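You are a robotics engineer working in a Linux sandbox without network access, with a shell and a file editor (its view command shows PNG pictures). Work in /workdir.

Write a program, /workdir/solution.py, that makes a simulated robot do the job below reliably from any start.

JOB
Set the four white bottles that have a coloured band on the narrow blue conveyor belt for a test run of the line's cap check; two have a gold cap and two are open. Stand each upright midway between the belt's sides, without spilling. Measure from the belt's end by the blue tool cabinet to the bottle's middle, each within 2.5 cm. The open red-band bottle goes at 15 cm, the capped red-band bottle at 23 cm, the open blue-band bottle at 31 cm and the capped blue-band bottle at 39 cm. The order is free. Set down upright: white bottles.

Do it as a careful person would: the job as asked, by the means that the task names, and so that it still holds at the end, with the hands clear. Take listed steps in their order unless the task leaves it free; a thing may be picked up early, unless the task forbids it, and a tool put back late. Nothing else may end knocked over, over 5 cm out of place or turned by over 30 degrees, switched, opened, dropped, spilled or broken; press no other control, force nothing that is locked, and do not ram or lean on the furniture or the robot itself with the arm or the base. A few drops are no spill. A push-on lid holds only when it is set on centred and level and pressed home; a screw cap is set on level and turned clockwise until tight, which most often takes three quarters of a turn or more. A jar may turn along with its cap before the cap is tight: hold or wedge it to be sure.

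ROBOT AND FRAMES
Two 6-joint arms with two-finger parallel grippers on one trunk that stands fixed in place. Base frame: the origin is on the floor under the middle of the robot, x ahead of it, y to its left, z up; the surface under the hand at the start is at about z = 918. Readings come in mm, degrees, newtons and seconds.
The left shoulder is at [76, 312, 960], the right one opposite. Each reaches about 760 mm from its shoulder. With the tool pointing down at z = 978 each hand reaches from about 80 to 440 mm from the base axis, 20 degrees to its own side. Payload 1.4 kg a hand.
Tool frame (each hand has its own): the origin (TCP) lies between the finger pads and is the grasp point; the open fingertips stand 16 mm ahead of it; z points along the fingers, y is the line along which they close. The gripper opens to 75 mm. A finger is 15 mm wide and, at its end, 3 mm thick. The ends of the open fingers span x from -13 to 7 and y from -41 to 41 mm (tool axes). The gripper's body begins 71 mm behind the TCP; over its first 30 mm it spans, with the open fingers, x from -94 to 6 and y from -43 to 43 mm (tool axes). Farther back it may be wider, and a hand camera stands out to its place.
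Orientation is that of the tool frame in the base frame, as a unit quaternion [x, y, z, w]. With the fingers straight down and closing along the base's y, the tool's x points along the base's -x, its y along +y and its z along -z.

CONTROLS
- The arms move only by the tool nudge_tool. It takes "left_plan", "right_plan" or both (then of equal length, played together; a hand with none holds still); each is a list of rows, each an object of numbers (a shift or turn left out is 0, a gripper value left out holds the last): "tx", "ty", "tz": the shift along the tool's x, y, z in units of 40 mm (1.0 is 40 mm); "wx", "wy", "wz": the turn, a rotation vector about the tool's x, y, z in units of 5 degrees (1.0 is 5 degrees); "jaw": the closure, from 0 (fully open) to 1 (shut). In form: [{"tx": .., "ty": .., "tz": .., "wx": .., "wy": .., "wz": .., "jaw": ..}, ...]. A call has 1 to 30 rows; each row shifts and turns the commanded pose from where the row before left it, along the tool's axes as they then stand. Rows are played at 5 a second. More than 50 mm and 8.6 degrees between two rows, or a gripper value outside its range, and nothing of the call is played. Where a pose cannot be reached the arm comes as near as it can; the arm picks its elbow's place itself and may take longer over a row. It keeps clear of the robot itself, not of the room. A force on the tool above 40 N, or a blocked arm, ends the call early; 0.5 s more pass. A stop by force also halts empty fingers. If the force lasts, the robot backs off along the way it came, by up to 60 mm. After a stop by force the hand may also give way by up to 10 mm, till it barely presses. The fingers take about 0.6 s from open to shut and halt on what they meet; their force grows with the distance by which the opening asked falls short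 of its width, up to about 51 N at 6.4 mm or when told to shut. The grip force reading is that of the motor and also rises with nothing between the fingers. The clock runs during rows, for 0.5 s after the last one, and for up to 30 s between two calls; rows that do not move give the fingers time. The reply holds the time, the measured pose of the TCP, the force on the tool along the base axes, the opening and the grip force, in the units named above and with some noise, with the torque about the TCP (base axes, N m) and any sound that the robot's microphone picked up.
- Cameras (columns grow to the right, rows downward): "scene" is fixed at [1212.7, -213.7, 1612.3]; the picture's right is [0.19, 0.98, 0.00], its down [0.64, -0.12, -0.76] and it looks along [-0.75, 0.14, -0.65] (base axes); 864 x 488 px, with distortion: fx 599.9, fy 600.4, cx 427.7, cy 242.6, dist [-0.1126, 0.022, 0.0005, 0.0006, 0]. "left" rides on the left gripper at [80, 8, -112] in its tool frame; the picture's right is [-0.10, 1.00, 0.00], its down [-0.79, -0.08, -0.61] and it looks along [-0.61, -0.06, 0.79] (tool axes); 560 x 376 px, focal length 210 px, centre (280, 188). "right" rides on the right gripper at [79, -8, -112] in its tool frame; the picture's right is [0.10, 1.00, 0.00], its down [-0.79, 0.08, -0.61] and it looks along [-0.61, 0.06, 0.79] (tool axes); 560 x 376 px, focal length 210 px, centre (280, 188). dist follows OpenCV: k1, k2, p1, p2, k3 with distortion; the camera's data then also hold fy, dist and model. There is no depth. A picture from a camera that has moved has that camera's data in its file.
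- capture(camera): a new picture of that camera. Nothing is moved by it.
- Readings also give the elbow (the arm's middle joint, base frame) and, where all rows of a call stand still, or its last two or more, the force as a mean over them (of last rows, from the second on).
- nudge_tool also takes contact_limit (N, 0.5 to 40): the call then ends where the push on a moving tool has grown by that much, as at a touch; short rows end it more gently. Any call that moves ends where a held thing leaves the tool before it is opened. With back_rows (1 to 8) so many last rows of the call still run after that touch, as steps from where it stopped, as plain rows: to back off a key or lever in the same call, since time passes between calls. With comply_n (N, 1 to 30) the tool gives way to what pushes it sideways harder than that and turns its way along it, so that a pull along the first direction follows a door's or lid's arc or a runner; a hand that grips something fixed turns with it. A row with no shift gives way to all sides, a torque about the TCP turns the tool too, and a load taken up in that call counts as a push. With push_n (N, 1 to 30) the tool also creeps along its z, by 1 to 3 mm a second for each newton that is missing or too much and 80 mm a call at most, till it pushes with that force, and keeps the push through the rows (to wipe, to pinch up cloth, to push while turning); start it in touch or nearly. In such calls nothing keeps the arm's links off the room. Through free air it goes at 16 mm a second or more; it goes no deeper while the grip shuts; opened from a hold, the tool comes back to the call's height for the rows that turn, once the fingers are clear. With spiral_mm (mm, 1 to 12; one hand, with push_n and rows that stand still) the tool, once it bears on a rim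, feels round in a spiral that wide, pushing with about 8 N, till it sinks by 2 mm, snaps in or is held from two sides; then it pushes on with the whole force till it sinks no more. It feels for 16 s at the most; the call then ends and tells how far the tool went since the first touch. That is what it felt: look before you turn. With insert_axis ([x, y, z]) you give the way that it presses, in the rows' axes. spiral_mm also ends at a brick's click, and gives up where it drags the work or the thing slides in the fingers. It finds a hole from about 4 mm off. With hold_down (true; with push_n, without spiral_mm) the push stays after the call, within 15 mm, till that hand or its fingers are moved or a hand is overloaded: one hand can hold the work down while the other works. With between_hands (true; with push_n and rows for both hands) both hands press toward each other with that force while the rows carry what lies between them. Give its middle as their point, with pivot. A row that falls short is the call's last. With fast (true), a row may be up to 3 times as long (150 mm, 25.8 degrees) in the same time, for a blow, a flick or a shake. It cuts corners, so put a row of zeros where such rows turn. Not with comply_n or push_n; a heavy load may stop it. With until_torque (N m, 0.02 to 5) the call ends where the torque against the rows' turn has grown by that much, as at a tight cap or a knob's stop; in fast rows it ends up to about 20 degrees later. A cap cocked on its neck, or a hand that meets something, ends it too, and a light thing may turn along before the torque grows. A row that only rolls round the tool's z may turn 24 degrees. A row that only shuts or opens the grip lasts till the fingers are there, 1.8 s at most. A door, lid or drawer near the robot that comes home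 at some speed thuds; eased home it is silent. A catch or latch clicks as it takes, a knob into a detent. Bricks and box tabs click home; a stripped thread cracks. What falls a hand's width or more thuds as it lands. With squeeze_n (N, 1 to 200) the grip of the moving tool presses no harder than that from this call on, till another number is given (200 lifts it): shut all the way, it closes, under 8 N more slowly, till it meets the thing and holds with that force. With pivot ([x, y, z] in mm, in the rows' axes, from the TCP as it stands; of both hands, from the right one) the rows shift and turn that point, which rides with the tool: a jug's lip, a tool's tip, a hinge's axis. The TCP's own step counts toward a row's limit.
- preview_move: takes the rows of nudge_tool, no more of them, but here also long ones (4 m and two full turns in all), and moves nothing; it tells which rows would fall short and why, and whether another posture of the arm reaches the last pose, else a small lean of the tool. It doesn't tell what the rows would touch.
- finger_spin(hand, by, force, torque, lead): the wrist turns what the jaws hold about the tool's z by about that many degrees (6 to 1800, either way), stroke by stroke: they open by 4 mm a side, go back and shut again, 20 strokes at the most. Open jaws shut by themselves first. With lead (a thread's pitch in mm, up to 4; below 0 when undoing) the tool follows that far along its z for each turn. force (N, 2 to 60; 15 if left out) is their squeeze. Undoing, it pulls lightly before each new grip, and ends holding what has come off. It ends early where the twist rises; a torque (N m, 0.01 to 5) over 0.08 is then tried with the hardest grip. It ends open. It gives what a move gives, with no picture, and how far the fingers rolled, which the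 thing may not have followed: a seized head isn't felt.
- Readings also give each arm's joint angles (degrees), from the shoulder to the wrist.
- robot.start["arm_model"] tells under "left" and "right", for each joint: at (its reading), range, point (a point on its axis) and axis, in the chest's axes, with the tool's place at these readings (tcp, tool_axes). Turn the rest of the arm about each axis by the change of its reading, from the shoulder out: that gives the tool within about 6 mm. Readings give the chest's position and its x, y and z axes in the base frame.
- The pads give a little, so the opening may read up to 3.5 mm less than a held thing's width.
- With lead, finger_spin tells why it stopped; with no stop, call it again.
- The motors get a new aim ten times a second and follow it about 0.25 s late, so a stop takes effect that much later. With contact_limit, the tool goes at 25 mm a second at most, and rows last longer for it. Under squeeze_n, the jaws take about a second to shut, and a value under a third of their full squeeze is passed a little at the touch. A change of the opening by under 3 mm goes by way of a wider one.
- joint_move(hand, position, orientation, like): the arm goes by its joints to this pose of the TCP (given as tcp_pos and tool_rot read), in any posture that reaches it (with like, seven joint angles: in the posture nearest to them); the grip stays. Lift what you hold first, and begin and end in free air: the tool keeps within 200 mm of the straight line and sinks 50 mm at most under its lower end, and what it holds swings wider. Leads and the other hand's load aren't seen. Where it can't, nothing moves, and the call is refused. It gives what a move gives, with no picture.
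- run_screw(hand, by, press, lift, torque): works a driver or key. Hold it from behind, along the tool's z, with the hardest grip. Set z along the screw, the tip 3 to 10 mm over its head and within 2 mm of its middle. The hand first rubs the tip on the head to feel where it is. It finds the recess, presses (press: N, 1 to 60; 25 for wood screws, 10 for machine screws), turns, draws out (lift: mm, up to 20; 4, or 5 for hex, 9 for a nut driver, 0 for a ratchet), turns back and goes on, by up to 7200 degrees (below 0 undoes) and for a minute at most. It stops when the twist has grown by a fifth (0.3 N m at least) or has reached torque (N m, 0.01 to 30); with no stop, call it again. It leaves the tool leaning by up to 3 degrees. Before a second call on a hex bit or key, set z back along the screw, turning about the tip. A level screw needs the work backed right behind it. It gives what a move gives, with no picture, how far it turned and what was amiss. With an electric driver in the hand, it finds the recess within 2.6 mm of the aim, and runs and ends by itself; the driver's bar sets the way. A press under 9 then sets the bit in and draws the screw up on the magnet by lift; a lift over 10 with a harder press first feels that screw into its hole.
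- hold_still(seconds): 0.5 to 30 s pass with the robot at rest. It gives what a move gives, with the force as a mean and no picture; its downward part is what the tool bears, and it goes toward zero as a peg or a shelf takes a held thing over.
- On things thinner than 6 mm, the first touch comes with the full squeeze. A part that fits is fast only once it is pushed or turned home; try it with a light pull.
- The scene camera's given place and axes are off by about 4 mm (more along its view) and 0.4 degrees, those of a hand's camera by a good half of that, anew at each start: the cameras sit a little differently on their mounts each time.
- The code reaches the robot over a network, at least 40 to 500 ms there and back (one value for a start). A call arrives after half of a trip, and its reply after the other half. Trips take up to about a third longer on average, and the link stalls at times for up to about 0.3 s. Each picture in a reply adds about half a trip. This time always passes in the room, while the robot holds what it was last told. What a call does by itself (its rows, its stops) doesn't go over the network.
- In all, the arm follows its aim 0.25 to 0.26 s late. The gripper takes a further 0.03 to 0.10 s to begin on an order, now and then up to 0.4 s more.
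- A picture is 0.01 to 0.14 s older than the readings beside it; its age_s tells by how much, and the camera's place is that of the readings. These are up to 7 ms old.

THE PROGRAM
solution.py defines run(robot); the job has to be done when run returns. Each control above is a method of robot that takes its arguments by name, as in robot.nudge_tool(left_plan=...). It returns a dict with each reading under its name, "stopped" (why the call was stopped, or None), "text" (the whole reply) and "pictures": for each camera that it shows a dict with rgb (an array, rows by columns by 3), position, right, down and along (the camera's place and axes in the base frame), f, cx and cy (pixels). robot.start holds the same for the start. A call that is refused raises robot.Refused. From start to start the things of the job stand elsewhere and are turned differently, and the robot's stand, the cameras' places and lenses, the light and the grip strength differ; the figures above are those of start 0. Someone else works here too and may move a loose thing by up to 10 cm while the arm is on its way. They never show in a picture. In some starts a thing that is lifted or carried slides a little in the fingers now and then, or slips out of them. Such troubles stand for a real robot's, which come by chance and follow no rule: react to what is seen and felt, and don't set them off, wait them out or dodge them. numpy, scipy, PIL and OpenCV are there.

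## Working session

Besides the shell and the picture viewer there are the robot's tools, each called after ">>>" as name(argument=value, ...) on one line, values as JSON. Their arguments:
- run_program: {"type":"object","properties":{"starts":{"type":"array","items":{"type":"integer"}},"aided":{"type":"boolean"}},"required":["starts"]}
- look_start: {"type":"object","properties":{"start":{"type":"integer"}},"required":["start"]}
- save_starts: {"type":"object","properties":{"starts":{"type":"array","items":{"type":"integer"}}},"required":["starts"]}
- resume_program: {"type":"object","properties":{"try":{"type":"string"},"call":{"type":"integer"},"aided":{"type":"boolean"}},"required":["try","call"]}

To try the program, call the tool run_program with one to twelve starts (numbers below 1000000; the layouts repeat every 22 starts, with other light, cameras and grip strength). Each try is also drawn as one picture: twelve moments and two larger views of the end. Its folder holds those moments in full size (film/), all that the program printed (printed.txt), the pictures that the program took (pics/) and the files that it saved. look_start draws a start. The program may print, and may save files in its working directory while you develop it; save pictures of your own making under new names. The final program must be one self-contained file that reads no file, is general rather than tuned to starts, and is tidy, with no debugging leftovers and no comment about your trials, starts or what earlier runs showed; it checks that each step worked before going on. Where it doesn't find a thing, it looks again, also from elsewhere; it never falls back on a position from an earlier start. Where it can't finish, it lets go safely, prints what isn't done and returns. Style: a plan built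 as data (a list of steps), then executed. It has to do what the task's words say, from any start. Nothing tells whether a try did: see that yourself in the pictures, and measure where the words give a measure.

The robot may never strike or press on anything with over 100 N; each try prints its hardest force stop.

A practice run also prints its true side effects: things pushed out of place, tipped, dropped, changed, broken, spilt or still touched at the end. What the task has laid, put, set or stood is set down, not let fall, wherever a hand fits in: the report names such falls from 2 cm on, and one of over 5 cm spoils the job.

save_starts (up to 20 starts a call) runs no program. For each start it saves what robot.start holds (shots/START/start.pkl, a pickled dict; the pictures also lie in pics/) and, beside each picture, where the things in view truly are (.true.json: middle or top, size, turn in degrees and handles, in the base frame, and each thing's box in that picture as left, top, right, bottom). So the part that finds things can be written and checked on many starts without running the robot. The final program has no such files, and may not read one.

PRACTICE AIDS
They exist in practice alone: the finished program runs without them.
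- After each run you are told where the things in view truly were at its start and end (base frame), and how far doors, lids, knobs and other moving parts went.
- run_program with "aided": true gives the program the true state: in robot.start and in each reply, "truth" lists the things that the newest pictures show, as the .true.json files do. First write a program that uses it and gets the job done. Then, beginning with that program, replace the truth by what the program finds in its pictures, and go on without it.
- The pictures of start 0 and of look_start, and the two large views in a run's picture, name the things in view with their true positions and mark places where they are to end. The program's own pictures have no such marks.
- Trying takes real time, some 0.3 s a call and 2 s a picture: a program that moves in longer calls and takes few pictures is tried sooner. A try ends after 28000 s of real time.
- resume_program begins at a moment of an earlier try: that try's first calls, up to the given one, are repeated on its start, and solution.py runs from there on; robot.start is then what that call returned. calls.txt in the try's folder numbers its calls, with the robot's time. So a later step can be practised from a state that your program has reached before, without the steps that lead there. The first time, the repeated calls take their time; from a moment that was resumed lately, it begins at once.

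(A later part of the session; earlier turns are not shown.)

```bash
cd /workdir; cat dev/src/e_job.py
```

```text
# ---------------------------------------------------------------- the job

Held = namedtuple("Held", "kind foot axis")             # the bottle in the hand, in the tool frame

# At a lookout the TCP stands `radius` from the arm's base towards the point (u, v), and the hand is
# turned from that line by `swing`. Looking across the table shows what one bottle hides behind it.
Lookout = namedtuple("Lookout", "u v radius height pitch swing", defaults=[0])
TABLE_LOOKOUTS = (Lookout(260, 220, 190, 1130, 52), Lookout(0, 220, 290, 1095, 46, swing=-55),
                  Lookout(400, 220, 290, 1130, 52, swing=25), Lookout(400, 80, 360, 1130, 52),
                  Lookout(150, 80, 360, 1130, 52), Lookout(40, 220, 220, 1095, 46, swing=-40),
                  Lookout(400, 220, 220, 1095, 50, swing=35), Lookout(450, 200, 240, 1140, 52))
END_LOOKOUTS = (Lookout(110, 0, 410, 1120, 50), Lookout(30, 0, 370, 1140, 50),
                Lookout(180, 0, 450, 1100, 50), Lookout(0, 0, 420, 1120, 50))
ABOVE_BOTTLES = TABLE_Z + BOTTLE_HEIGHT + 45            # a height of the TCP
CLOSE_RANGE = 260.0                                     # within it the hand sees better than the scene camera
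ALONG_RANGE, ACROSS_TOLERANCE = (-12.0, 18.0), 8.0
EMPTY_GAP = 15.0
RIM_TOUCH = 0.5                                         # a held bottle leans a little and lands on its rim


def require(condition, problem):
    if not condition:
        raise Setback(problem)


def distance(a, b):
    return np.hypot(*(a[:2] - b[:2]))


def identify(sightings, kinds, known_feet):
    """Tell the sightings apart by their tops, and by where each bottle was seen last."""
    def stayed(sighting, kind):
        return kind in known_feet and distance(known_feet[kind], sighting.foot) < 20

    def evidence(sighting, kind):
        return 1.6 * stayed(sighting, kind) - abs(sighting.gold - kind.capped)

    found = {}
    for colour in LEAST_TINT:
        pair = [kind for kind in kinds if kind.colour == colour]
        seen = [s for s in sightings if s.colour == colour
                and s.quality > (0.5 if any(stayed(s, kind) for kind in pair) else 0.65)][:len(pair)]
        options = sorted(((sum(map(evidence, seen, order)), order)
                          for order in itertools.permutations(pair, len(seen))), reverse=True)
        if len(options) == 1 or options[0][0] > options[1][0] + 0.5:
            found.update(zip(options[0][1], seen))
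    return found


class Job:
    """What is known of the station, and the steps that plans are made of.

    All places are those that the scene camera gives; the hand finds its own among them by sight.
    """

    def __init__(self, robot):
        self.robot = robot
        self.hands = [Hand(robot, side) for side in ("left", "right")]
        self.hand = self.belt = self.held = None
        self.scene_turn = np.eye(3)
        self.sides_known = self.end_known = False       # of the belt, among the scene camera's places
        self.feet, self.in_sight = {}, set()
        self.failures = Counter()
        self.creep = 2.0                                # the arm stretches as it is relieved of its weight

    # -------- seeing

    def picture(self, camera):
        view = View(self.robot.capture(camera=camera)["pictures"][camera])
        if camera == "scene":
            view.rotate(self.scene_turn, view.position)
        return view

    def on_surface(self, points):
        """These points, dropped onto the belt or the table."""
        on_belt = np.abs(self.belt.from_base(points)[..., 1:2]) < BELT_HALF_WIDTH
        return points * [1, 1, 0] + np.where(on_belt, BELT_Z, TABLE_Z) * UP

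    def holds(self, kind):
        return bool(self.held) and self.held.kind == kind

    def held_foot(self):
        return self.hand.pose.position + self.hand.pose.rotation @ self.held.foot

    def is_in_place(self, kind):
        if kind not in self.feet or self.holds(kind):
            return False
        along, across, _ = self.belt.from_base(self.feet[kind])
        return ALONG_RANGE[0] < along - GOALS[kind] < ALONG_RANGE[1] and abs(across) < ACROSS_TOLERANCE

    def standing_bottles(self, view, height_spread):
        """The sightings, by kind, of the bottles that stand on the table or the belt."""
        places = self.on_surface(self.belt.to_base(grid(np.arange(-80, 660, 3), np.arange(-30, 420, 3), [0])))
        sightings = bottles_in(view, places, height_spread=height_spread)
        if self.held:
            to_held = self.held_foot() + BAND[0] * UP - view.position
            sightings = [s for s in sightings if s.colour != self.held.kind.colour
                         or np.linalg.norm(np.cross(to_held, unit(s.foot + BAND[0] * UP - view.position))) > 35]
        return identify(sightings, [kind for kind in GOALS if not self.holds(kind)], self.feet)

    def check_grip(self, view):
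        """Measure how the bottle sits in the fingers now."""
        kind, foot, axis = self.held
        require(self.hand.gap > EMPTY_GAP, f"the {name_of(kind)} has left the fingers")
        changes = grid(np.arange(-24, 25, 6), np.arange(-51, 10, 3), np.arange(-9, 10, 3))  # tilt, slide, depth
        rotations = self.hand.pose.rotation @ turn(changes[:, :1] * [0, 1, 0])
        feet = foot + changes[:, 1:2] * axis + changes[:, 2:] * np.cross([0, -1, 0], axis)
        sightings = bottles_in(view, self.hand.pose.position + np.einsum("nij,nj->ni", rotations, feet),
                               rotations @ axis, height_spread=5.0, tilt_spread=6.0)
        sighting = next((s for s in sightings if s.colour == kind.colour), None)
        require(sighting, f"the {name_of(kind)} isn't seen in the fingers")
        position, rotation = self.hand.pose
        self.held = Held(kind, (sighting.foot - position) @ rotation, sighting.axis @ rotation)

    def held_in_scene(self, scene):
        """Where the scene picture shows the held bottle's foot, as a list of one place or none."""
        steps, axis = np.arange(-18, 19, 3), self.hand.pose.rotation @ self.held.axis
        sightings = bottles_in(scene, self.held_foot() + grid(steps, steps, [0]), axis)
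        return [s.foot for s in sightings if s.colour == self.held.kind.colour and s.quality > 0.55][:1]

    def look(self):
        """Look with both cameras, and bring the places of the bottles and of the hand up to date.

        Gives the hand's view and its sightings of standing bottles.
        """
        view, scene = self.hand.view(self.belt.yaw), self.picture("scene")
        if self.held:
            self.check_grip(view)
        from_scene = self.standing_bottles(scene, 0.1)
        self.feet.update({kind: self.on_surface(sighting.foot) for kind, sighting in from_scene.items()})
        seen = self.standing_bottles(view, 5.0)
        ranges = {kind: np.linalg.norm(sighting.foot - view.position) for kind, sighting in seen.items()}
        marks = [(s.foot - self.feet[kind], [1.5 + ranges[kind] / 80] * 2 + [s.height_doubt + 0.3])
                 for kind, s in seen.items() if kind in self.feet]
        if self.held:
            marks += [(self.held_foot() - foot, [3.5, 3.5, np.inf]) for foot in self.held_in_scene(scene)]
        error = self.hand.locate(*map(np.array, zip(*marks)), view) if marks else np.zeros(3)
        for kind, sighting in seen.items():
            foot = self.on_surface(sighting.foot - error)
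            if ranges[kind] < CLOSE_RANGE or kind not in self.feet or (
                    kind not in from_scene and distance(foot, self.feet[kind]) > 15):
                self.feet[kind] = foot
        self.in_sight = set(from_scene) | set(seen)
        return view, seen

    def close_look(self, kind):
        """The sighting of the bottle that should stand in front of the hand."""
        expected = self.feet[kind]
        sighting = self.look()[1].get(kind) or self.look()[1].get(kind)
        require(sighting and distance(self.feet[kind], expected) < 20, f"the {name_of(kind)} isn't where it was")
        return sighting

    # -------- getting about

    def space(self):
        idle = next(hand for hand in self.hands if hand is not self.hand)
        return Space(self.belt, self.hand.arm, self.hand.offset, self.hand.twist, idle.spheres())

    def obstacles(self, apart_from=None):
        return [foot for kind, foot in self.feet.items() if kind != apart_from and not self.holds(kind)]

    def is_free(self, stance, apart_from=None, gap=NARROW_GAP, margin=3):
        """Whether the hand all but reaches this stance and has room there."""
        space = self.space()
        return (space.reachable(stance, LONGEST_STRETCH + 6)
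                and space.clearances(stance, hand_spheres(gap), self.obstacles(apart_from)).min() > margin)

    def carried(self, gap):
        """The hand and what it holds, as spheres in the tool frame."""
        return np.vstack([hand_spheres(gap)] + ([bottle_spheres(self.held.foot, self.held.axis)] if self.held else []))

    def route(self, goal, rises=ALL_RISES, longest_leg=130.0):
        """Stances on a clear way to the goal, close enough together to keep the arm's sag small."""
        _, corners = plan_path(self.space(), self.hand.stance, goal, self.carried(self.hand.gap), self.obstacles(),
                               keep_low=bool(self.held), rises=rises)
        if corners is None:
            raise NoWay("there is no clear way")
        stances = []
        for start, end in zip(corners, corners[1:]):
            count = int(np.ceil((np.linalg.norm((end - start) * [1, 1, 1, 2, 2]) - 3) / longest_leg))
            stances += list(np.linspace(start, end, count + 1)[1:])
        return stances

    def travel(self, goal, pace=BRISK):
        for stance in self.route(goal):
            self.hand.move(stance, pace)

    def tour(self, lookouts):
        """What is seen from each of these lookouts in turn, as far as there is a way to it."""
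        for u, v, radius, height, pitch, swing in lookouts:
            yaw = self.hand.arm.azimuth(self.belt.to_base([u, v, 0]))
            x, y, _ = self.hand.arm.base + radius * level_direction(yaw)
            try:
                self.travel(np.array([x, y, height, yaw + swing, pitch]))
            except NoWay:
                continue
            yield self.look()

    # -------- handling the held bottle

    def stance_for(self, foot, yaw):
        """The stance in which the held bottle is upright with its foot at this point."""
        pitch = np.degrees(np.arctan2(-self.held.axis[2], -self.held.axis[0]))
        return np.r_[foot - tool_rotation(yaw, pitch) @ self.held.foot, yaw, pitch]

    def carry_to(self, foot, yaw, rises=LOW_RISES, highest_hold=np.inf):
        """Bring the held bottle low over a place, making a new way whenever something has shifted."""
        kind = self.held.kind
        for _ in range(6):
            hold = -self.held.foot @ self.held.axis
            require(hold < highest_hold, f"the {name_of(kind)} has slid in the fingers")
            require(self.is_free(self.stance_for(foot, yaw), kind),
                    f"the {name_of(kind)} can't be set down there as it is held")
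            too_low = foot[2] + carry_height(hold) - self.held_foot()[2]
            if too_low > 6:
                self.hand.move(backed_off(self.hand.stance, 0, too_low), SLOW)
            grip, obstacles = self.held.foot, dict(self.feet)
            for stance in self.route(self.stance_for(foot + carry_height(hold) * UP, yaw), rises, longest_leg=85.0):
                self.hand.move(stance, CAREFUL if stance[2] > self.hand.stance[2] - 10 else SLOW)
                self.look()
                if np.linalg.norm(self.held.foot - grip) > 4 or any(
                        distance(place, obstacles.get(other, np.zeros(3))) > 12 for other, place in self.feet.items()):
                    break
            else:
                return
        raise Setback(f"the {name_of(kind)} doesn't arrive")

    def lower_onto(self, foot, yaw):
        """Lower the held bottle till the hand stops sinking, and take the pressure off again."""
        aim = foot - self.creep * level_direction(self.hand.arm.azimuth(foot))
        self.hand.settle(self.stance_for(aim + HOVER * UP, yaw), 2.0)
        self.hand.move(self.stance_for(aim + 4 * UP, yaw), SLOW)
        pressed = 0.0                                   # how far the command has sunk without the hand
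        for _ in range(12):
            before = self.held_foot()
            self.hand.shift((aim - before) * [0.5, 0.5, 0] - 4 * UP, SLOW)
            height, sunk = self.held_foot()[2] - foot[2], before[2] - self.held_foot()[2]
            pressed = max(pressed + 4 - sunk, 0)
            if sunk < 1 and pressed > np.interp(height, [2, 10], [7, 20]):
                self.hand.correct((height - RIM_TOUCH) * UP)
                self.hand.shift((pressed - 3) * UP, SLOW)
                crept = (self.held_foot() - aim) @ level_direction(self.hand.arm.azimuth(foot))
                self.creep = np.clip((self.creep + 2 * crept) / 3, 0, 7)
                return
        raise Setback(f"the {name_of(self.held.kind)} doesn't come to rest")

    def resting_place(self, yaw):
        """The nearest spot on the table or the belt's middle that has room for the held bottle and the hand."""
        here, space = self.held_foot(), self.space()
        spots = self.on_surface(self.belt.to_base(grid(np.arange(0, 520, 8), [0, *range(90, 370, 8)], [0])))
        stances = self.stance_for(here + 12 * UP, yaw) + np.pad(spots - here, ((0, 0), (0, 2)))
        roomy = space.clearances(stances, self.carried(NARROW_GAP), self.obstacles()).min(-1) > 14
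        return min(spots[roomy & space.reachable(stances)], key=lambda spot: distance(spot, here),
                   default=self.on_surface(here))

    def put_down(self):
        """Stand the held bottle on the nearest free spot or, if it can't be brought there, where it hangs."""
        for may_carry in (True, True, False, False):
            upright = (self.hand.pose.rotation @ self.held.axis) @ UP > np.cos(np.radians(8))
            if self.hand.gap < EMPTY_GAP or (upright and self.held_foot()[2] < BELT_Z + 3):
                return
            try:
                if may_carry:
                    self.look()
                yaw = self.hand.stance[3]
                spot = self.resting_place(yaw) if may_carry else self.on_surface(self.held_foot())
                if distance(spot, self.held_foot()) > 10:
                    self.carry_to(spot, yaw)
                self.lower_onto(spot, yaw)
                return
            except Setback as problem:
                print(f"The bottle isn't put down yet, as {problem}.")

    def let_go(self):
        """Open the fingers and draw them back from the standing bottle."""
        self.feet[self.held.kind] = self.on_surface(self.held_foot())
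        self.held = None
        self.hand.open_to(NARROW_GAP)
        self.hand.move(stand_off(self.hand.stance), CAREFUL)

    # -------- steps: getting the picture

    def sight_belt(self, hand):
        """Look for the belt with the scene camera and, failing that, with the camera of this hand, if any."""
        scene = self.picture("scene")
        in_scene = belt_in(scene)[0]
        rough = in_scene or (hand and belt_in(self.picture(hand.side))[0])
        if rough:
            yaw = rough.yaw
            if not in_scene:                            # the scene camera knows its heading better than a hand
                yaw -= turn_of(room_rotation(scene, yaw, 4.0))[2]
            self.scene_turn = room_rotation(scene, yaw, 0.5) @ self.scene_turn
            self.belt, end_shown = belt_in(self.picture("scene") if in_scene else hand.view(yaw))
            self.sides_known, self.end_known = bool(in_scene), bool(in_scene and end_shown)

    def find_belt(self):
        """Find the belt, if need be with the hands raised, and take the arm that is nearer to the bottles' places."""
        if self.hand:
            return
        for hand in [None] + 2 * self.hands:
            if hand:
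                hand.rise(min(hand.stance[2] + 40, ABOVE_BOTTLES + 80), 50)
            self.sight_belt(hand)
            if self.belt:
                break
        require(self.belt, "the belt isn't found")
        middle = self.belt.to_base([np.mean(list(GOALS.values())), 0, 0])
        self.hand = min(self.hands, key=lambda hand: distance(hand.arm.base, middle))
        self.feet = {kind: s.foot for kind, s in self.standing_bottles(self.picture("scene"), 0.1).items()}

    def free_hand(self):
        """Stand whatever is still held on a safe spot, and raise the empty hand above the bottles."""
        if self.held:
            self.put_down()
            self.let_go()
        if self.hand.stance[2] < ABOVE_BOTTLES + 20:
            self.hand.rise(ABOVE_BOTTLES + 25, 50)
        self.hand.open_to(FULL_GAP)

    def find_bottles(self):
        """Find all four bottles, from as many lookouts as that takes."""
        just_seen, found = self.in_sight, set()
        for _, seen_by_hand in self.tour(TABLE_LOOKOUTS):
            found |= self.in_sight
            if seen_by_hand and len(found) == len(GOALS):
                break
        self.feet = {kind: foot for kind, foot in self.feet.items() if kind in found | just_seen}
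        require(self.feet, "no bottle is found")

    def find_end(self):
        """If the scene camera doesn't show the belt's end, look for it till two of the hand's views agree."""
        ends = []
        for view, _ in self.tour(() if self.end_known else END_LOOKOUTS):
            fit = fit_belt(view, self.belt, np.arange(0, 480, 5))
            along, shown = find_belt_end(view, fit) if fit else (0.0, False)
            if shown:
                ends.append(along)
                agreeing = [other for other in ends if abs(other - along) < 8]
                if len(agreeing) > 1:
                    self.belt = (self.belt if self.sides_known else fit).shifted(np.mean(agreeing))
                    self.sides_known = self.end_known = True
                    break
        require(self.end_known, "the belt's end can't be made out")

    # -------- steps: moving one bottle

    def check_move(self, move):
        require(move.kind in self.feet and distance(self.feet[move.kind], foot_at(move.pick, move.grip)) < 20,
                f"the {name_of(move.kind)} isn't where it was")
        require(self.is_free(self.pick_stance(move), move.kind) and self.is_free(move.place, move.kind),
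                "something has come in the way of the hand")
        if self.must_stay_low(move):
            require(np.isfinite(low_carry_cost(self.space(), move, self.obstacles(move.kind))),
                    f"something has come in the way of the {name_of(move.kind)}")

    def must_stay_low(self, move):
        """A bottle goes over other things only if it has no low way, or if that has failed time and again."""
        return move.low and sum(self.failures[move.kind, grip] for grip in GRIPS) < 3

    def pick_stance(self, move):
        return holding_stance(self.feet[move.kind], move.grip, *move.pick[3:])

    def approach(self, move):
        """Come over the bottle, see that all is as planned, and go down behind it."""
        self.check_move(move)
        yaw, pitch = move.pick[3:]
        less_swung = 0.8 * yaw + 0.2 * self.hand.arm.azimuth(move.pick)
        for back, *pointing in ((70, yaw, np.clip(pitch + 10, 38, 55)), (STAND_OFF, yaw, pitch),
                                (STAND_OFF, less_swung, pitch)):
            above = np.r_[backed_off(move.pick, back, 0)[:2], ABOVE_BOTTLES, pointing]
            if self.is_free(above, gap=FULL_GAP):
                self.travel(above)
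                break
        self.look()
        self.check_move(move)
        stances = self.pick_stance(move), stand_off(self.pick_stance(move))
        if not all(self.is_free(stance, move.kind, FULL_GAP, margin=18) for stance in stances):
            self.hand.open_to(NARROW_GAP + 2)
        self.travel(stances[1], CAREFUL)

    def grasp(self, move):
        """Bring the fingers round the bottle by sight and shut them."""
        if abs(self.close_look(move.kind).gold - move.kind.capped) > 0.7:
            self.feet = {kind._replace(capped=kind.capped != (kind.colour == move.kind.colour)): foot
                         for kind, foot in self.feet.items()}
            raise Setback(f"the two {move.kind.colour}-band bottles were mistaken for each other")
        self.check_move(move)
        self.hand.settle(stand_off(self.pick_stance(move)), 4.0)
        self.hand.move(backed_off(self.pick_stance(move), 3, 3), CAREFUL)
        for _ in range(3):
            self.close_look(move.kind)
            error = self.hand.stance - self.pick_stance(move)
            if np.hypot(*error[:2]) < 2.5 and abs(error[2]) < 4:
                break
            self.hand.settle(self.pick_stance(move), 1.5)
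        position, rotation = self.hand.pose
        self.held = Held(move.kind, (self.feet[move.kind] - position) @ rotation, UP @ rotation)
        self.hand.shut()
        radius = BODY_RADIUS if move.grip.height < SHOULDER_HEIGHT else CAP_RADIUS if move.kind.capped else NECK_RADIUS
        require(abs(self.hand.gap + 1 - 2 * radius) < 5, f"the fingers haven't shut well on the {name_of(move.kind)}")

    def lift(self, move):
        self.hand.move(backed_off(self.hand.stance, 0, LIFT), SLOW)
        self.look()

    def carry(self, move):
        highest_hold = LABEL[1] + 3 if move.grip.height < SHOULDER_HEIGHT else BOTTLE_HEIGHT - 3
        rises = LOW_RISES if self.must_stay_low(move) else ALL_RISES
        self.carry_to(self.belt.to_base(move.spot), move.place[3], rises, highest_hold)

    def set_down(self, move):
        """Stand the bottle on the belt, again if the pictures then show it off its place."""
        for allowed in (3.5, 3.5, 4.5, ACROSS_TOLERANCE - 2):
            self.lower_onto(self.belt.to_base(move.spot), move.place[3])
            height = self.held_foot()[2]
            view = self.look()[0]
            self.hand.correct((self.held_foot()[2] - height) * UP, view)
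            fit = fit_belt(view, self.belt, move.spot[0] + np.arange(-140, 141, 4))
            if fit:
                self.hand.correct(fit.end - self.belt.end)
            along, across, _ = self.belt.from_base(self.held_foot()) - move.spot
            if abs(across) < allowed and abs(along) < 1.5 * allowed:
                return
            self.hand.move(self.stance_for(self.held_foot() + HOVER * UP, move.place[3]), SLOW)
        raise Setback(f"the {name_of(move.kind)} doesn't get to the belt's middle")

    def release(self, move):
        self.let_go()
        self.close_look(move.kind)
        require(self.is_in_place(move.kind), f"the {name_of(move.kind)} stands off its place")


Step = namedtuple("Step", "action arguments", defaults=[()])

SURVEY = [Step(Job.find_belt), Step(Job.free_hand), Step(Job.find_bottles), Step(Job.find_end)]
MOST_PLANS, MOST_REPEATS = 20, 6


def make_plan(job):
    """The steps that take the bottles which aren't yet in place to the belt."""
    waiting = [kind for kind in job.feet if not job.is_in_place(kind)]
    require(waiting, "a bottle isn't seen standing anywhere")
    moves = plan_moves(job.space(), job.feet, waiting, job.failures)
    require(moves, "no bottle that is left can be taken")
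    plan = []
    for move in moves:
        plan += [Step(Job.find_bottles)] if plan else []
        plan += [Step(action, (move,))
                 for action in (Job.approach, Job.grasp, Job.lift, Job.carry, Job.set_down, Job.release)]
        plan += [Step(Job.free_hand)]
    return plan


def execute(job, plan):
    for step in plan:
        try:
            step.action(job, *step.arguments)
        except Setback:
            job.failures.update((move.kind, move.grip) for move in step.arguments)
            raise


def run(robot):
    job, problems = Job(robot), Counter()
    for plans_left in range(MOST_PLANS, -1, -1):
        try:
            execute(job, SURVEY)
            if all(map(job.is_in_place, GOALS)) or not plans_left or MOST_REPEATS in problems.values():
                break
            execute(job, make_plan(job))
        except (Setback, robot.Refused) as problem:
            problems[str(problem)] += 1
            print(f"Looking again, as {problem}.")
    for kind, along in GOALS.items():
        print(f"{'Done' if job.is_in_place(kind) else 'NOT DONE'}: the {name_of(kind)} at {along / 10:.0f} cm.")
```

```bash
cd /workdir; cp -r dev/src dev/src_v5; cat dev/src/c_plan.py
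```

```text
# ---------------------------------------------------------------- the arm and its surroundings

# A stance is the row [x, y, z, yaw, pitch]: the TCP, and the way the fingers point while they
# close along a level line. Pitch counts downwards.
Pose = namedtuple("Pose", "position rotation")

UPPER_ARM, FOREARM, FOREARM_BEND = 264.0, 252.2, 13.76
SHOULDER_OFFSET, WRIST_LENGTH = 20.0, 74.0
WRIST_IN_TOOL = np.array([-44.0, 0.0, -166.2])
LONGEST_STRETCH = 513.0         # from shoulder to wrist, a little short of a straight arm
ELBOW = 4                       # the elbow's place among the links' spheres
FULL_GAP, NARROW_GAP = 75.0, 56.0

# The conveyor station's fixed parts, as boxes in the belt's frame: u from, u to, v from, v to, top.
TABLE = (-130, 2500, -600, 395, 914)
FIXTURES = {"end stop": (-48, -28, -48, 48, 952),
            "end rail": (-110, -70, -110, 395, 935), "photo sensor": (66, 94, 32, 74, 970),
            "control panel": (12, 483, -270, -68, 976), "counter": (148, 268, -135, -78, 1017),
            "panel switches": (30, 460, -250, -100, 1015), "gate": (412, 502, 46, 70, 964),
            "gate handle": (440, 456, 50, 66, 1046), "lamp base": (528, 732, 138, 362, 940),
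            "lamp switch": (544, 580, 162, 198, 966), "lamp": (528, 732, 308, 362, 1134),
            "cap tester": (790, 1000, 70, 340, 1100)}


def tool_rotation(yaw, pitch):
    pitch = np.radians(pitch)[..., None]
    along = np.cos(pitch) * level_direction(yaw) - np.sin(pitch) * UP
    closing = level_direction(yaw + 90.0)
    return np.stack([np.cross(closing, along), closing, along], -1)


def pose_of(stance):
    return Pose(stance[..., :3], tool_rotation(stance[..., 3], stance[..., 4]))


def stance_of(pose):
    yaw = bearing(np.cross(pose.rotation[:, 1], UP))
    along = pose.rotation[:, 2]
    return np.r_[pose.position, yaw, np.degrees(np.arctan2(-along[2], along @ level_direction(yaw)))]


def backed_off(stance, back, up):
    moved = np.array(stance, float)
    moved[..., :3] += np.asarray(up)[..., None] * UP - back * level_direction(moved[..., 3])
    return moved


def hand_spheres(gap):
    """Fingers, gripper and camera as rows of x, y, z, radius in the tool frame."""
    fingers = [(x, side * (gap / 2 + thickness - 3), z, 4)
               for side in (-1, 1)
               for z, thickness, xs in ((13, 4, (3, -9)), (-8, 8, (3, -18)), (-28, 14, (3, -16, -35)),
                                        (-48, 20, (3, -24, -50)), (-68, 24, (3, -22, -46, -70)))
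               for x in xs]
    body = [(x, y, -88, 21) for x in (-14, -44, -74) for y in (-30, 0, 30)]
    camera = [(x, 0, -123, 13) for x in (5, 25, 45, 65)] + [(86, y, -120, 14) for y in (-8, 8)]
    return np.array(fingers + body + camera + [(-44, 0, -125, 34), (-44, 0, -160, 36), (-105, 0, -166, 38)], float)


def bottle_spheres(foot, axis):
    rim = unit(np.cross(axis, level_direction(np.arange(15.0, 360.0, 60.0))))
    return np.array([np.r_[foot + 5 * axis + 13 * out, 5] for out in rim]
                    + [np.r_[foot + height * axis, BODY_RADIUS] for height in (20, 40, 60, 80)])


class Arm:
    """Reach and link positions of one arm, for tool poses as its motors read them."""

    def __init__(self, start, side):
        self.base = np.array(start["arm_model"][side]["point"][0]) * [1, 1, 0] + start["chest position"]

    def azimuth(self, points):
        return bearing(points[..., :3] - self.base)

    def solve(self, pose):
        """The stretch from shoulder to wrist, the least room left in a joint, and the links' spheres."""
        along = pose.rotation[..., 2]
        centre = pose.position + pose.rotation @ WRIST_IN_TOOL
        out = unit((centre - self.base) * [1, 1, 0])
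        pointing = unit((along * out).sum(-1, keepdims=True) * out + along * UP)
        wrist, shoulder = centre - WRIST_LENGTH * pointing, self.base + SHOULDER_OFFSET * out
        stretch = np.linalg.norm(wrist - shoulder, axis=-1)
        span = np.clip(stretch, 20, UPPER_ARM + FOREARM)
        upper = (np.arctan2((wrist - shoulder)[..., 2], ((wrist - shoulder) * out).sum(-1))
                 + np.arccos(np.minimum((UPPER_ARM ** 2 + span ** 2 - FOREARM ** 2) / (2 * UPPER_ARM * span), 1)))
        elbow = shoulder + UPPER_ARM * (np.cos(upper)[..., None] * out + np.sin(upper)[..., None] * UP)

        def elevation(vectors):
            return np.degrees(np.arctan2(vectors[..., 2], (vectors * out).sum(-1)))

        def angle(a, b):
            return np.degrees(np.arccos(np.clip((a * b).sum(-1), -1, 1)))

        forearm = elevation(wrist - elbow) - FOREARM_BEND
        room = np.min([178 - np.degrees(upper), 175 - np.degrees(upper) + forearm,
                       88 - np.abs(forearm - elevation(pointing)), 88 - angle(along, pointing),
                       118 - angle(pose.rotation[..., 0], np.cross(np.cross(UP, out), pointing)),
                       90 - np.abs(bearing(out)), np.linalg.norm((centre - self.base)[..., :2], axis=-1) - 50], axis=0)
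        slope = np.radians(forearm)[..., None]
        bracket = elbow + 55 * (np.cos(slope) * UP - np.sin(slope) * out)
        points = ([shoulder + share * (elbow - shoulder) for share in np.linspace(0.5, 1, 5)]
                  + [bracket + share * (wrist - bracket) for share in np.linspace(0.1, 1, 6)] + [(wrist + centre) / 2])
        radii = np.broadcast_to(np.array([32] * 4 + [42] + [32] * 5 + [40, 38])[:, None], stretch.shape + (12, 1))
        return stretch, room, np.concatenate([np.stack(points, -2), radii], -1)


def placed_spheres(spheres, pose):
    centres = pose.position[..., None, :] + spheres[:, :3] @ np.swapaxes(pose.rotation, -1, -2)
    return np.concatenate([centres, np.broadcast_to(spheres[:, 3:], centres.shape[:-1] + (1,))], -1)


class Space:
    """What the working arm has to keep clear of: the station and the rest of the robot.

    The hand truly stands `offset` short of its reading, and is turned from it by `twist`.
    """

    def __init__(self, belt, arm, offset, twist, other_arm_spheres):
        self.belt, self.arm, self.offset, self.twist = belt, arm, offset, twist
        self.other_arm_spheres = other_arm_spheres
        self.table, *self.fixtures = [((u0 + u1) / 2, (v0 + v1) / 2, (u1 - u0) / 2, (v1 - v0) / 2, 0, top)
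                                      for u0, u1, v0, v1, top in (TABLE, *FIXTURES.values())]
        self.fixtures += [self.column(np.zeros(3), 45, 2000), self.column(arm.base, 55, arm.base[2] + 35)]

    def column(self, position, radius, top):
        return (*self.belt.from_base(position)[:2], 0, 0, radius, top)

    def reach(self, stances):
        position, rotation = pose_of(stances)
        stretch, room, spheres = self.arm.solve(Pose(position + self.offset, rotation @ self.twist.T))
        return stretch, room, spheres - np.r_[self.offset, 0]

    def reachable(self, stances, allowed_stretch=0.0, allowed_room=np.inf):
        stretch, room, _ = self.reach(stances)
        return (stretch < max(LONGEST_STRETCH, allowed_stretch)) & (room > min(2, allowed_room))

    def clearances(self, stances, carried, bottle_feet, sag=0.0, with_table=True):
        """For each stance, the distance to all that is fixed, and then to each of these bottles."""
        spheres = np.concatenate([placed_spheres(carried, pose_of(stances)), self.reach(stances)[2]], -2)
        u, v, z = np.moveaxis(self.belt.from_base(spheres[..., :3]).astype(np.float32), -1, 0)
        radii = spheres[..., 3].astype(np.float32)

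        def gap_to(shape):
            middle_u, middle_v, half_u, half_v, rounding, top = map(np.float32, shape)
            beside = np.hypot(np.maximum(np.abs(u - middle_u) - half_u, 0),
                              np.maximum(np.abs(v - middle_v) - half_v, 0)) - rounding
            return (np.hypot(np.maximum(beside, 0), np.maximum(z - top - np.float32(sag), 0)) - radii).min(-1)

        fixed = [gap_to(shape) for shape in self.fixtures + with_table * [self.table]]
        for *centre, radius in self.other_arm_spheres:
            if np.linalg.norm(stances[..., :3] - centre, axis=-1).min(initial=np.inf) < 300:
                fixed.append((np.linalg.norm(spheres[..., :3] - centre, axis=-1) - radii - radius).min(-1))
        bottles = [gap_to(self.column(foot, BODY_RADIUS, foot[2] + BOTTLE_HEIGHT)) for foot in bottle_feet]
        return np.stack([np.min(fixed, axis=0)] + bottles, -1)


# ---------------------------------------------------------------- planning

# spot: where the bottle goes, in the belt's frame; low: whether it has a way there just above the table
Move = namedtuple("Move", "kind grip pick place spot low", defaults=[True])
Grip = namedtuple("Grip", "height depth steepest cost")  # depth: how far the TCP passes the bottle's axis

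# The camera hangs under the hand, so the flat hand of a long reach has to take a bottle high up.
# A grip on the neck costs much, since nothing steadies a bottle that slips out of it.
GRIPS = (Grip(50, 3, 55, 0), Grip(59, 2, 55, 12), Grip(85, 0, 28, 180), Grip(85, -5, 18, 195),
         Grip(86, -9, 13, 250))
PITCHES = np.arange(10.0, 56.0, 2.5)
PICK_YAWS, PLACE_YAWS = np.arange(-70.0, 71.0, 10.0), np.arange(-30.0, 31.0, 6.0)
STAND_OFF, LIFT, HOVER = 45.0, 32.0, 15.0
LEAST_CLEARANCE, AMPLE_CLEARANCE, SAG = 9.0, 32.0, 10.0
LOW_RISES, ALL_RISES = (0, 20), (0, 20, 45, 75, 105, 140)
HIGH_CARRY_COST = 1000.0        # a bottle that slips out high up falls over
# The goals count from where the belt's flat top ends, but the belt reaches 2 cm farther round its
# roller. The first aim suits both measures; the others, given with their cost, save reach.
AIMS = ((-2.0, 0.0), (4.0, 45.0), (11.0, 90.0))


def carry_height(hold):
    """How high a bottle held this far above its foot is carried.

    Should it slip, it falls only a little, and the fingers don't snap shut on its top edge.
    """
    return 18.0 if hold < SHOULDER_HEIGHT else 28.0


def crowding_cost(clearance):
    return np.where(clearance < LEAST_CLEARANCE, np.inf, np.maximum(AMPLE_CLEARANCE - clearance, 0) ** 2 / 3)


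def holding_stance(feet, grip, yaw, pitch):
    """The stance that holds a bottle standing at `feet` with this grip."""
    position = feet + grip.height * UP + grip.depth * level_direction(yaw)
    return np.concatenate([position, np.stack(np.broadcast_arrays(yaw, pitch), -1)], -1)


def foot_at(stance, grip):
    """Where a bottle stands that this stance holds with this grip."""
    return backed_off(stance, grip.depth, -grip.height)[:3]


def stand_off(stance):
    """Behind a standing bottle, as high above it as still lets the camera see its label."""
    pitch = np.radians(stance[..., 4])
    camera_height = stance[..., 2] - TABLE_Z + 112 * np.sin(pitch) - 80 * np.cos(pitch)
    in_view = (STAND_OFF + 110) * np.tan(pitch) + LABEL[0] - camera_height
    return backed_off(stance, STAND_OFF, np.clip(in_view, 20, 45))


def sight_clearances(stances, bottle_feet):
    """How far each bottle keeps from the line on which the hand's camera sees what is between the fingers."""
    behind = -level_direction(stances[..., None, 3])
    to_bottles = (np.array(bottle_feet) - stances[..., None, :3]) * [1, 1, 0]
    back = np.clip((to_bottles * behind).sum(-1, keepdims=True), 40, 180)
    return np.linalg.norm(to_bottles - back * behind, axis=-1) - BODY_RADIUS - 5


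def hand_options(space, feet, extra_costs, yaws, lift, bottle_feet):
    """Ways to hold a bottle that stands at one of `feet`, indexed by grip, pitch and choice.

    Gives their stances, their costs, and their clearances on the way in and out.
    """
    pitch, index, yaw = grid(PITCHES, np.arange(len(feet)), yaws).reshape(len(PITCHES), -1, 3).transpose(2, 0, 1)
    feet, extra_costs = np.asarray(feet)[index.astype(int)], np.asarray(extra_costs)[index.astype(int)]
    stances = np.array([holding_stance(feet, grip, space.arm.azimuth(feet) + yaw, pitch) for grip in GRIPS])
    way = np.array([stances + share * (stand_off(stances) - stances) for share in (0, 0.33, 0.67, 1)])
    usable = space.reachable(way).all(0) & space.reachable(backed_off(stances, 0, lift))
    usable &= np.array([pitch <= grip.steepest for grip in GRIPS])
    clearances = np.zeros(stances.shape[:-1] + (1 + len(bottle_feet),))
    clearances[usable] = space.clearances(way[:, usable], hand_spheres(NARROW_GAP), bottle_feet).min(0)
    clearances[..., 1:] = np.minimum(clearances[..., 1:], sight_clearances(stances, bottle_feet))
    strain = np.maximum(space.reach(stances)[0] - 492, 0) ** 2 / 10
    return stances, np.where(usable, extra_costs + strain + (yaw / 12) ** 2, np.inf), clearances


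def best_move(kind, picks, places, present, belt, failures):
    """The cheapest way to take a bottle and set it down among the obstacles numbered `present`."""
    costs = [cost + crowding_cost(clearances[..., present].min(-1)) for _, cost, clearances in (picks, places)]
    grip_costs = [grip.cost + 150 * max(failures[kind, grip] - 2, 0) for grip in GRIPS]
    total = costs[0].min(-1) + costs[1].min(-1) + np.add.outer(grip_costs, np.abs(PITCHES - 42) / 2)
    chosen = np.unravel_index(total.argmin(), total.shape)
    pick, place = (options[0][chosen][cost[chosen].argmin()] for options, cost in zip((picks, places), costs))
    grip = GRIPS[chosen[0]]
    return total[chosen], Move(kind, grip, pick, place, belt.from_base(foot_at(place, grip)))


def possible_ways(arm, start, goal, rises):
    """Ways from one stance to another as five corners each: up, across with a swerve, down."""
    span = goal - start
    sideways = unit(np.cross(UP, span[:3]))
    ways = []
    for rise, swerve, share, pull, (early, late) in itertools.product(
            rises, (0, -35, 35, -75, 75, -125, 125), (0.25, 0.6), (0, 1), ((0, 1), (0, 0.3), (0.7, 1))):
        corners = np.array([start, start, start + share * span, goal, goal])
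        corners[1:4, 2] = np.maximum(corners[1:4, 2], min(start[2], goal[2]) + rise)
        corners[2, :3] += swerve * sideways
        corners[1:4, 3:] = start[3:] + np.outer([early, early + share * (late - early), late], span[3:])
        for end, corner in ((start, corners[1]), (goal, corners[3])):   # the arm reaches less far higher up
            corner[:3] -= pull * (corner[2] - end[2]) * level_direction(arm.azimuth(end))
        ways.append(corners)
    return np.unique(ways, axis=0)


def plan_path(space, start, goal, carried, bottle_feet, keep_low, rises):
    """The cost and the corners of the best clear way from one stance to another, or infinity and None."""
    def clearances_at(stances):
        return space.clearances(stances, carried, bottle_feet, SAG, with_table=not keep_low)

    ways = possible_ways(space.arm, start, goal, rises)
    legs = np.diff(ways, axis=1)
    lengths = np.linalg.norm(legs * [1, 1, 1, 2, 2], axis=-1)
    rise = ways[..., 2].max(1) - max(start[2], goal[2])
    effort = lengths.sum(1) + keep_low * (6 * rise + HIGH_CARRY_COST * (rise > LOW_RISES[-1] + 1))
    least = np.minimum(clearances_at(np.array([start, goal])).min(0) - 1, LEAST_CLEARANCE)
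    stretch, room, _ = space.reach(np.array([start, goal]))
    best_cost, best = np.inf, None
    for batch in np.array_split(np.argsort(effort), len(ways) // 30 + 1):
        if effort[batch[0]] >= best_cost:
            break
        stances = ways[batch, :-1, None] + np.linspace(1 / 14, 1, 14)[:, None] * legs[batch, :, None]
        clearances = clearances_at(stances)
        usable = (clearances >= least).all(-1) & space.reachable(stances, stretch.max() + 1, room[0] - 1)
        crowding = (np.maximum(AMPLE_CLEARANCE - clearances, 0) ** 2).sum(-1).mean(-1) * lengths[batch] / 100
        costs = np.where(usable.all((1, 2)), effort[batch] + crowding.sum(1), np.inf)
        if costs.min() < best_cost:
            best_cost, best = costs.min(), ways[batch[costs.argmin()]]
    return best_cost, best


def low_carry_cost(space, move, bottle_feet):
    """What the detours and narrows cost if the bottle is carried just above the table; infinity if it can't be."""
    position, rotation = pose_of(move.pick)
    foot = (foot_at(move.pick, move.grip) - position) @ rotation
    carried = np.vstack([hand_spheres(2 * BODY_RADIUS), bottle_spheres(foot, UP @ rotation)])
    start, goal = backed_off([move.pick, move.place], 0, carry_height(move.grip.height))
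    cost, _ = plan_path(space, start, goal, carried, bottle_feet, keep_low=True, rises=LOW_RISES)
    return (cost - np.linalg.norm((goal - start)[:3])) / 4


def plan_moves(space, feet, waiting, failures):
    """The order and the grips for the waiting bottles: as many as can be moved, with the most room.

    `failures` counts how often each grip has failed on each bottle; one that keeps failing is avoided.
    """
    goals = {kind: [space.belt.to_base([GOALS[kind] + aim, 0, BELT_Z]) for aim, _ in AIMS] for kind in waiting}
    obstacles = list(feet.values()) + [goals[kind][0] for kind in waiting]
    options = {kind: (hand_options(space, [feet[kind]], [0], PICK_YAWS, LIFT, obstacles),
                      hand_options(space, goals[kind], [cost for _, cost in AIMS], PLACE_YAWS, 0, obstacles))
               for kind in waiting}

    @functools.cache
    def best_plan(moved):
        """The number of bottles left over, the cost and the moves, once these bottles are on the belt."""
        plans = [(len(waiting) - len(moved), 0.0, [])]
        for kind in (kind for kind in waiting if kind not in moved):
            present = [len(feet) + waiting.index(other) if other in moved else index
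                       for index, other in enumerate(feet) if other != kind]
            columns = [0] + [1 + index for index in present]
            cost, move = best_move(kind, *options[kind], columns, space.belt, failures)
            if np.isfinite(cost):
                detour = low_carry_cost(space, move, [obstacles[index] for index in present])
                left_over, later_cost, later_moves = best_plan(moved | {kind})
                plans.append((left_over, cost + min(detour, HIGH_CARRY_COST) + later_cost,
                              [move._replace(low=np.isfinite(detour))] + later_moves))
        return min(plans, key=lambda plan: plan[:2])

    return best_plan(frozenset())[2]
```

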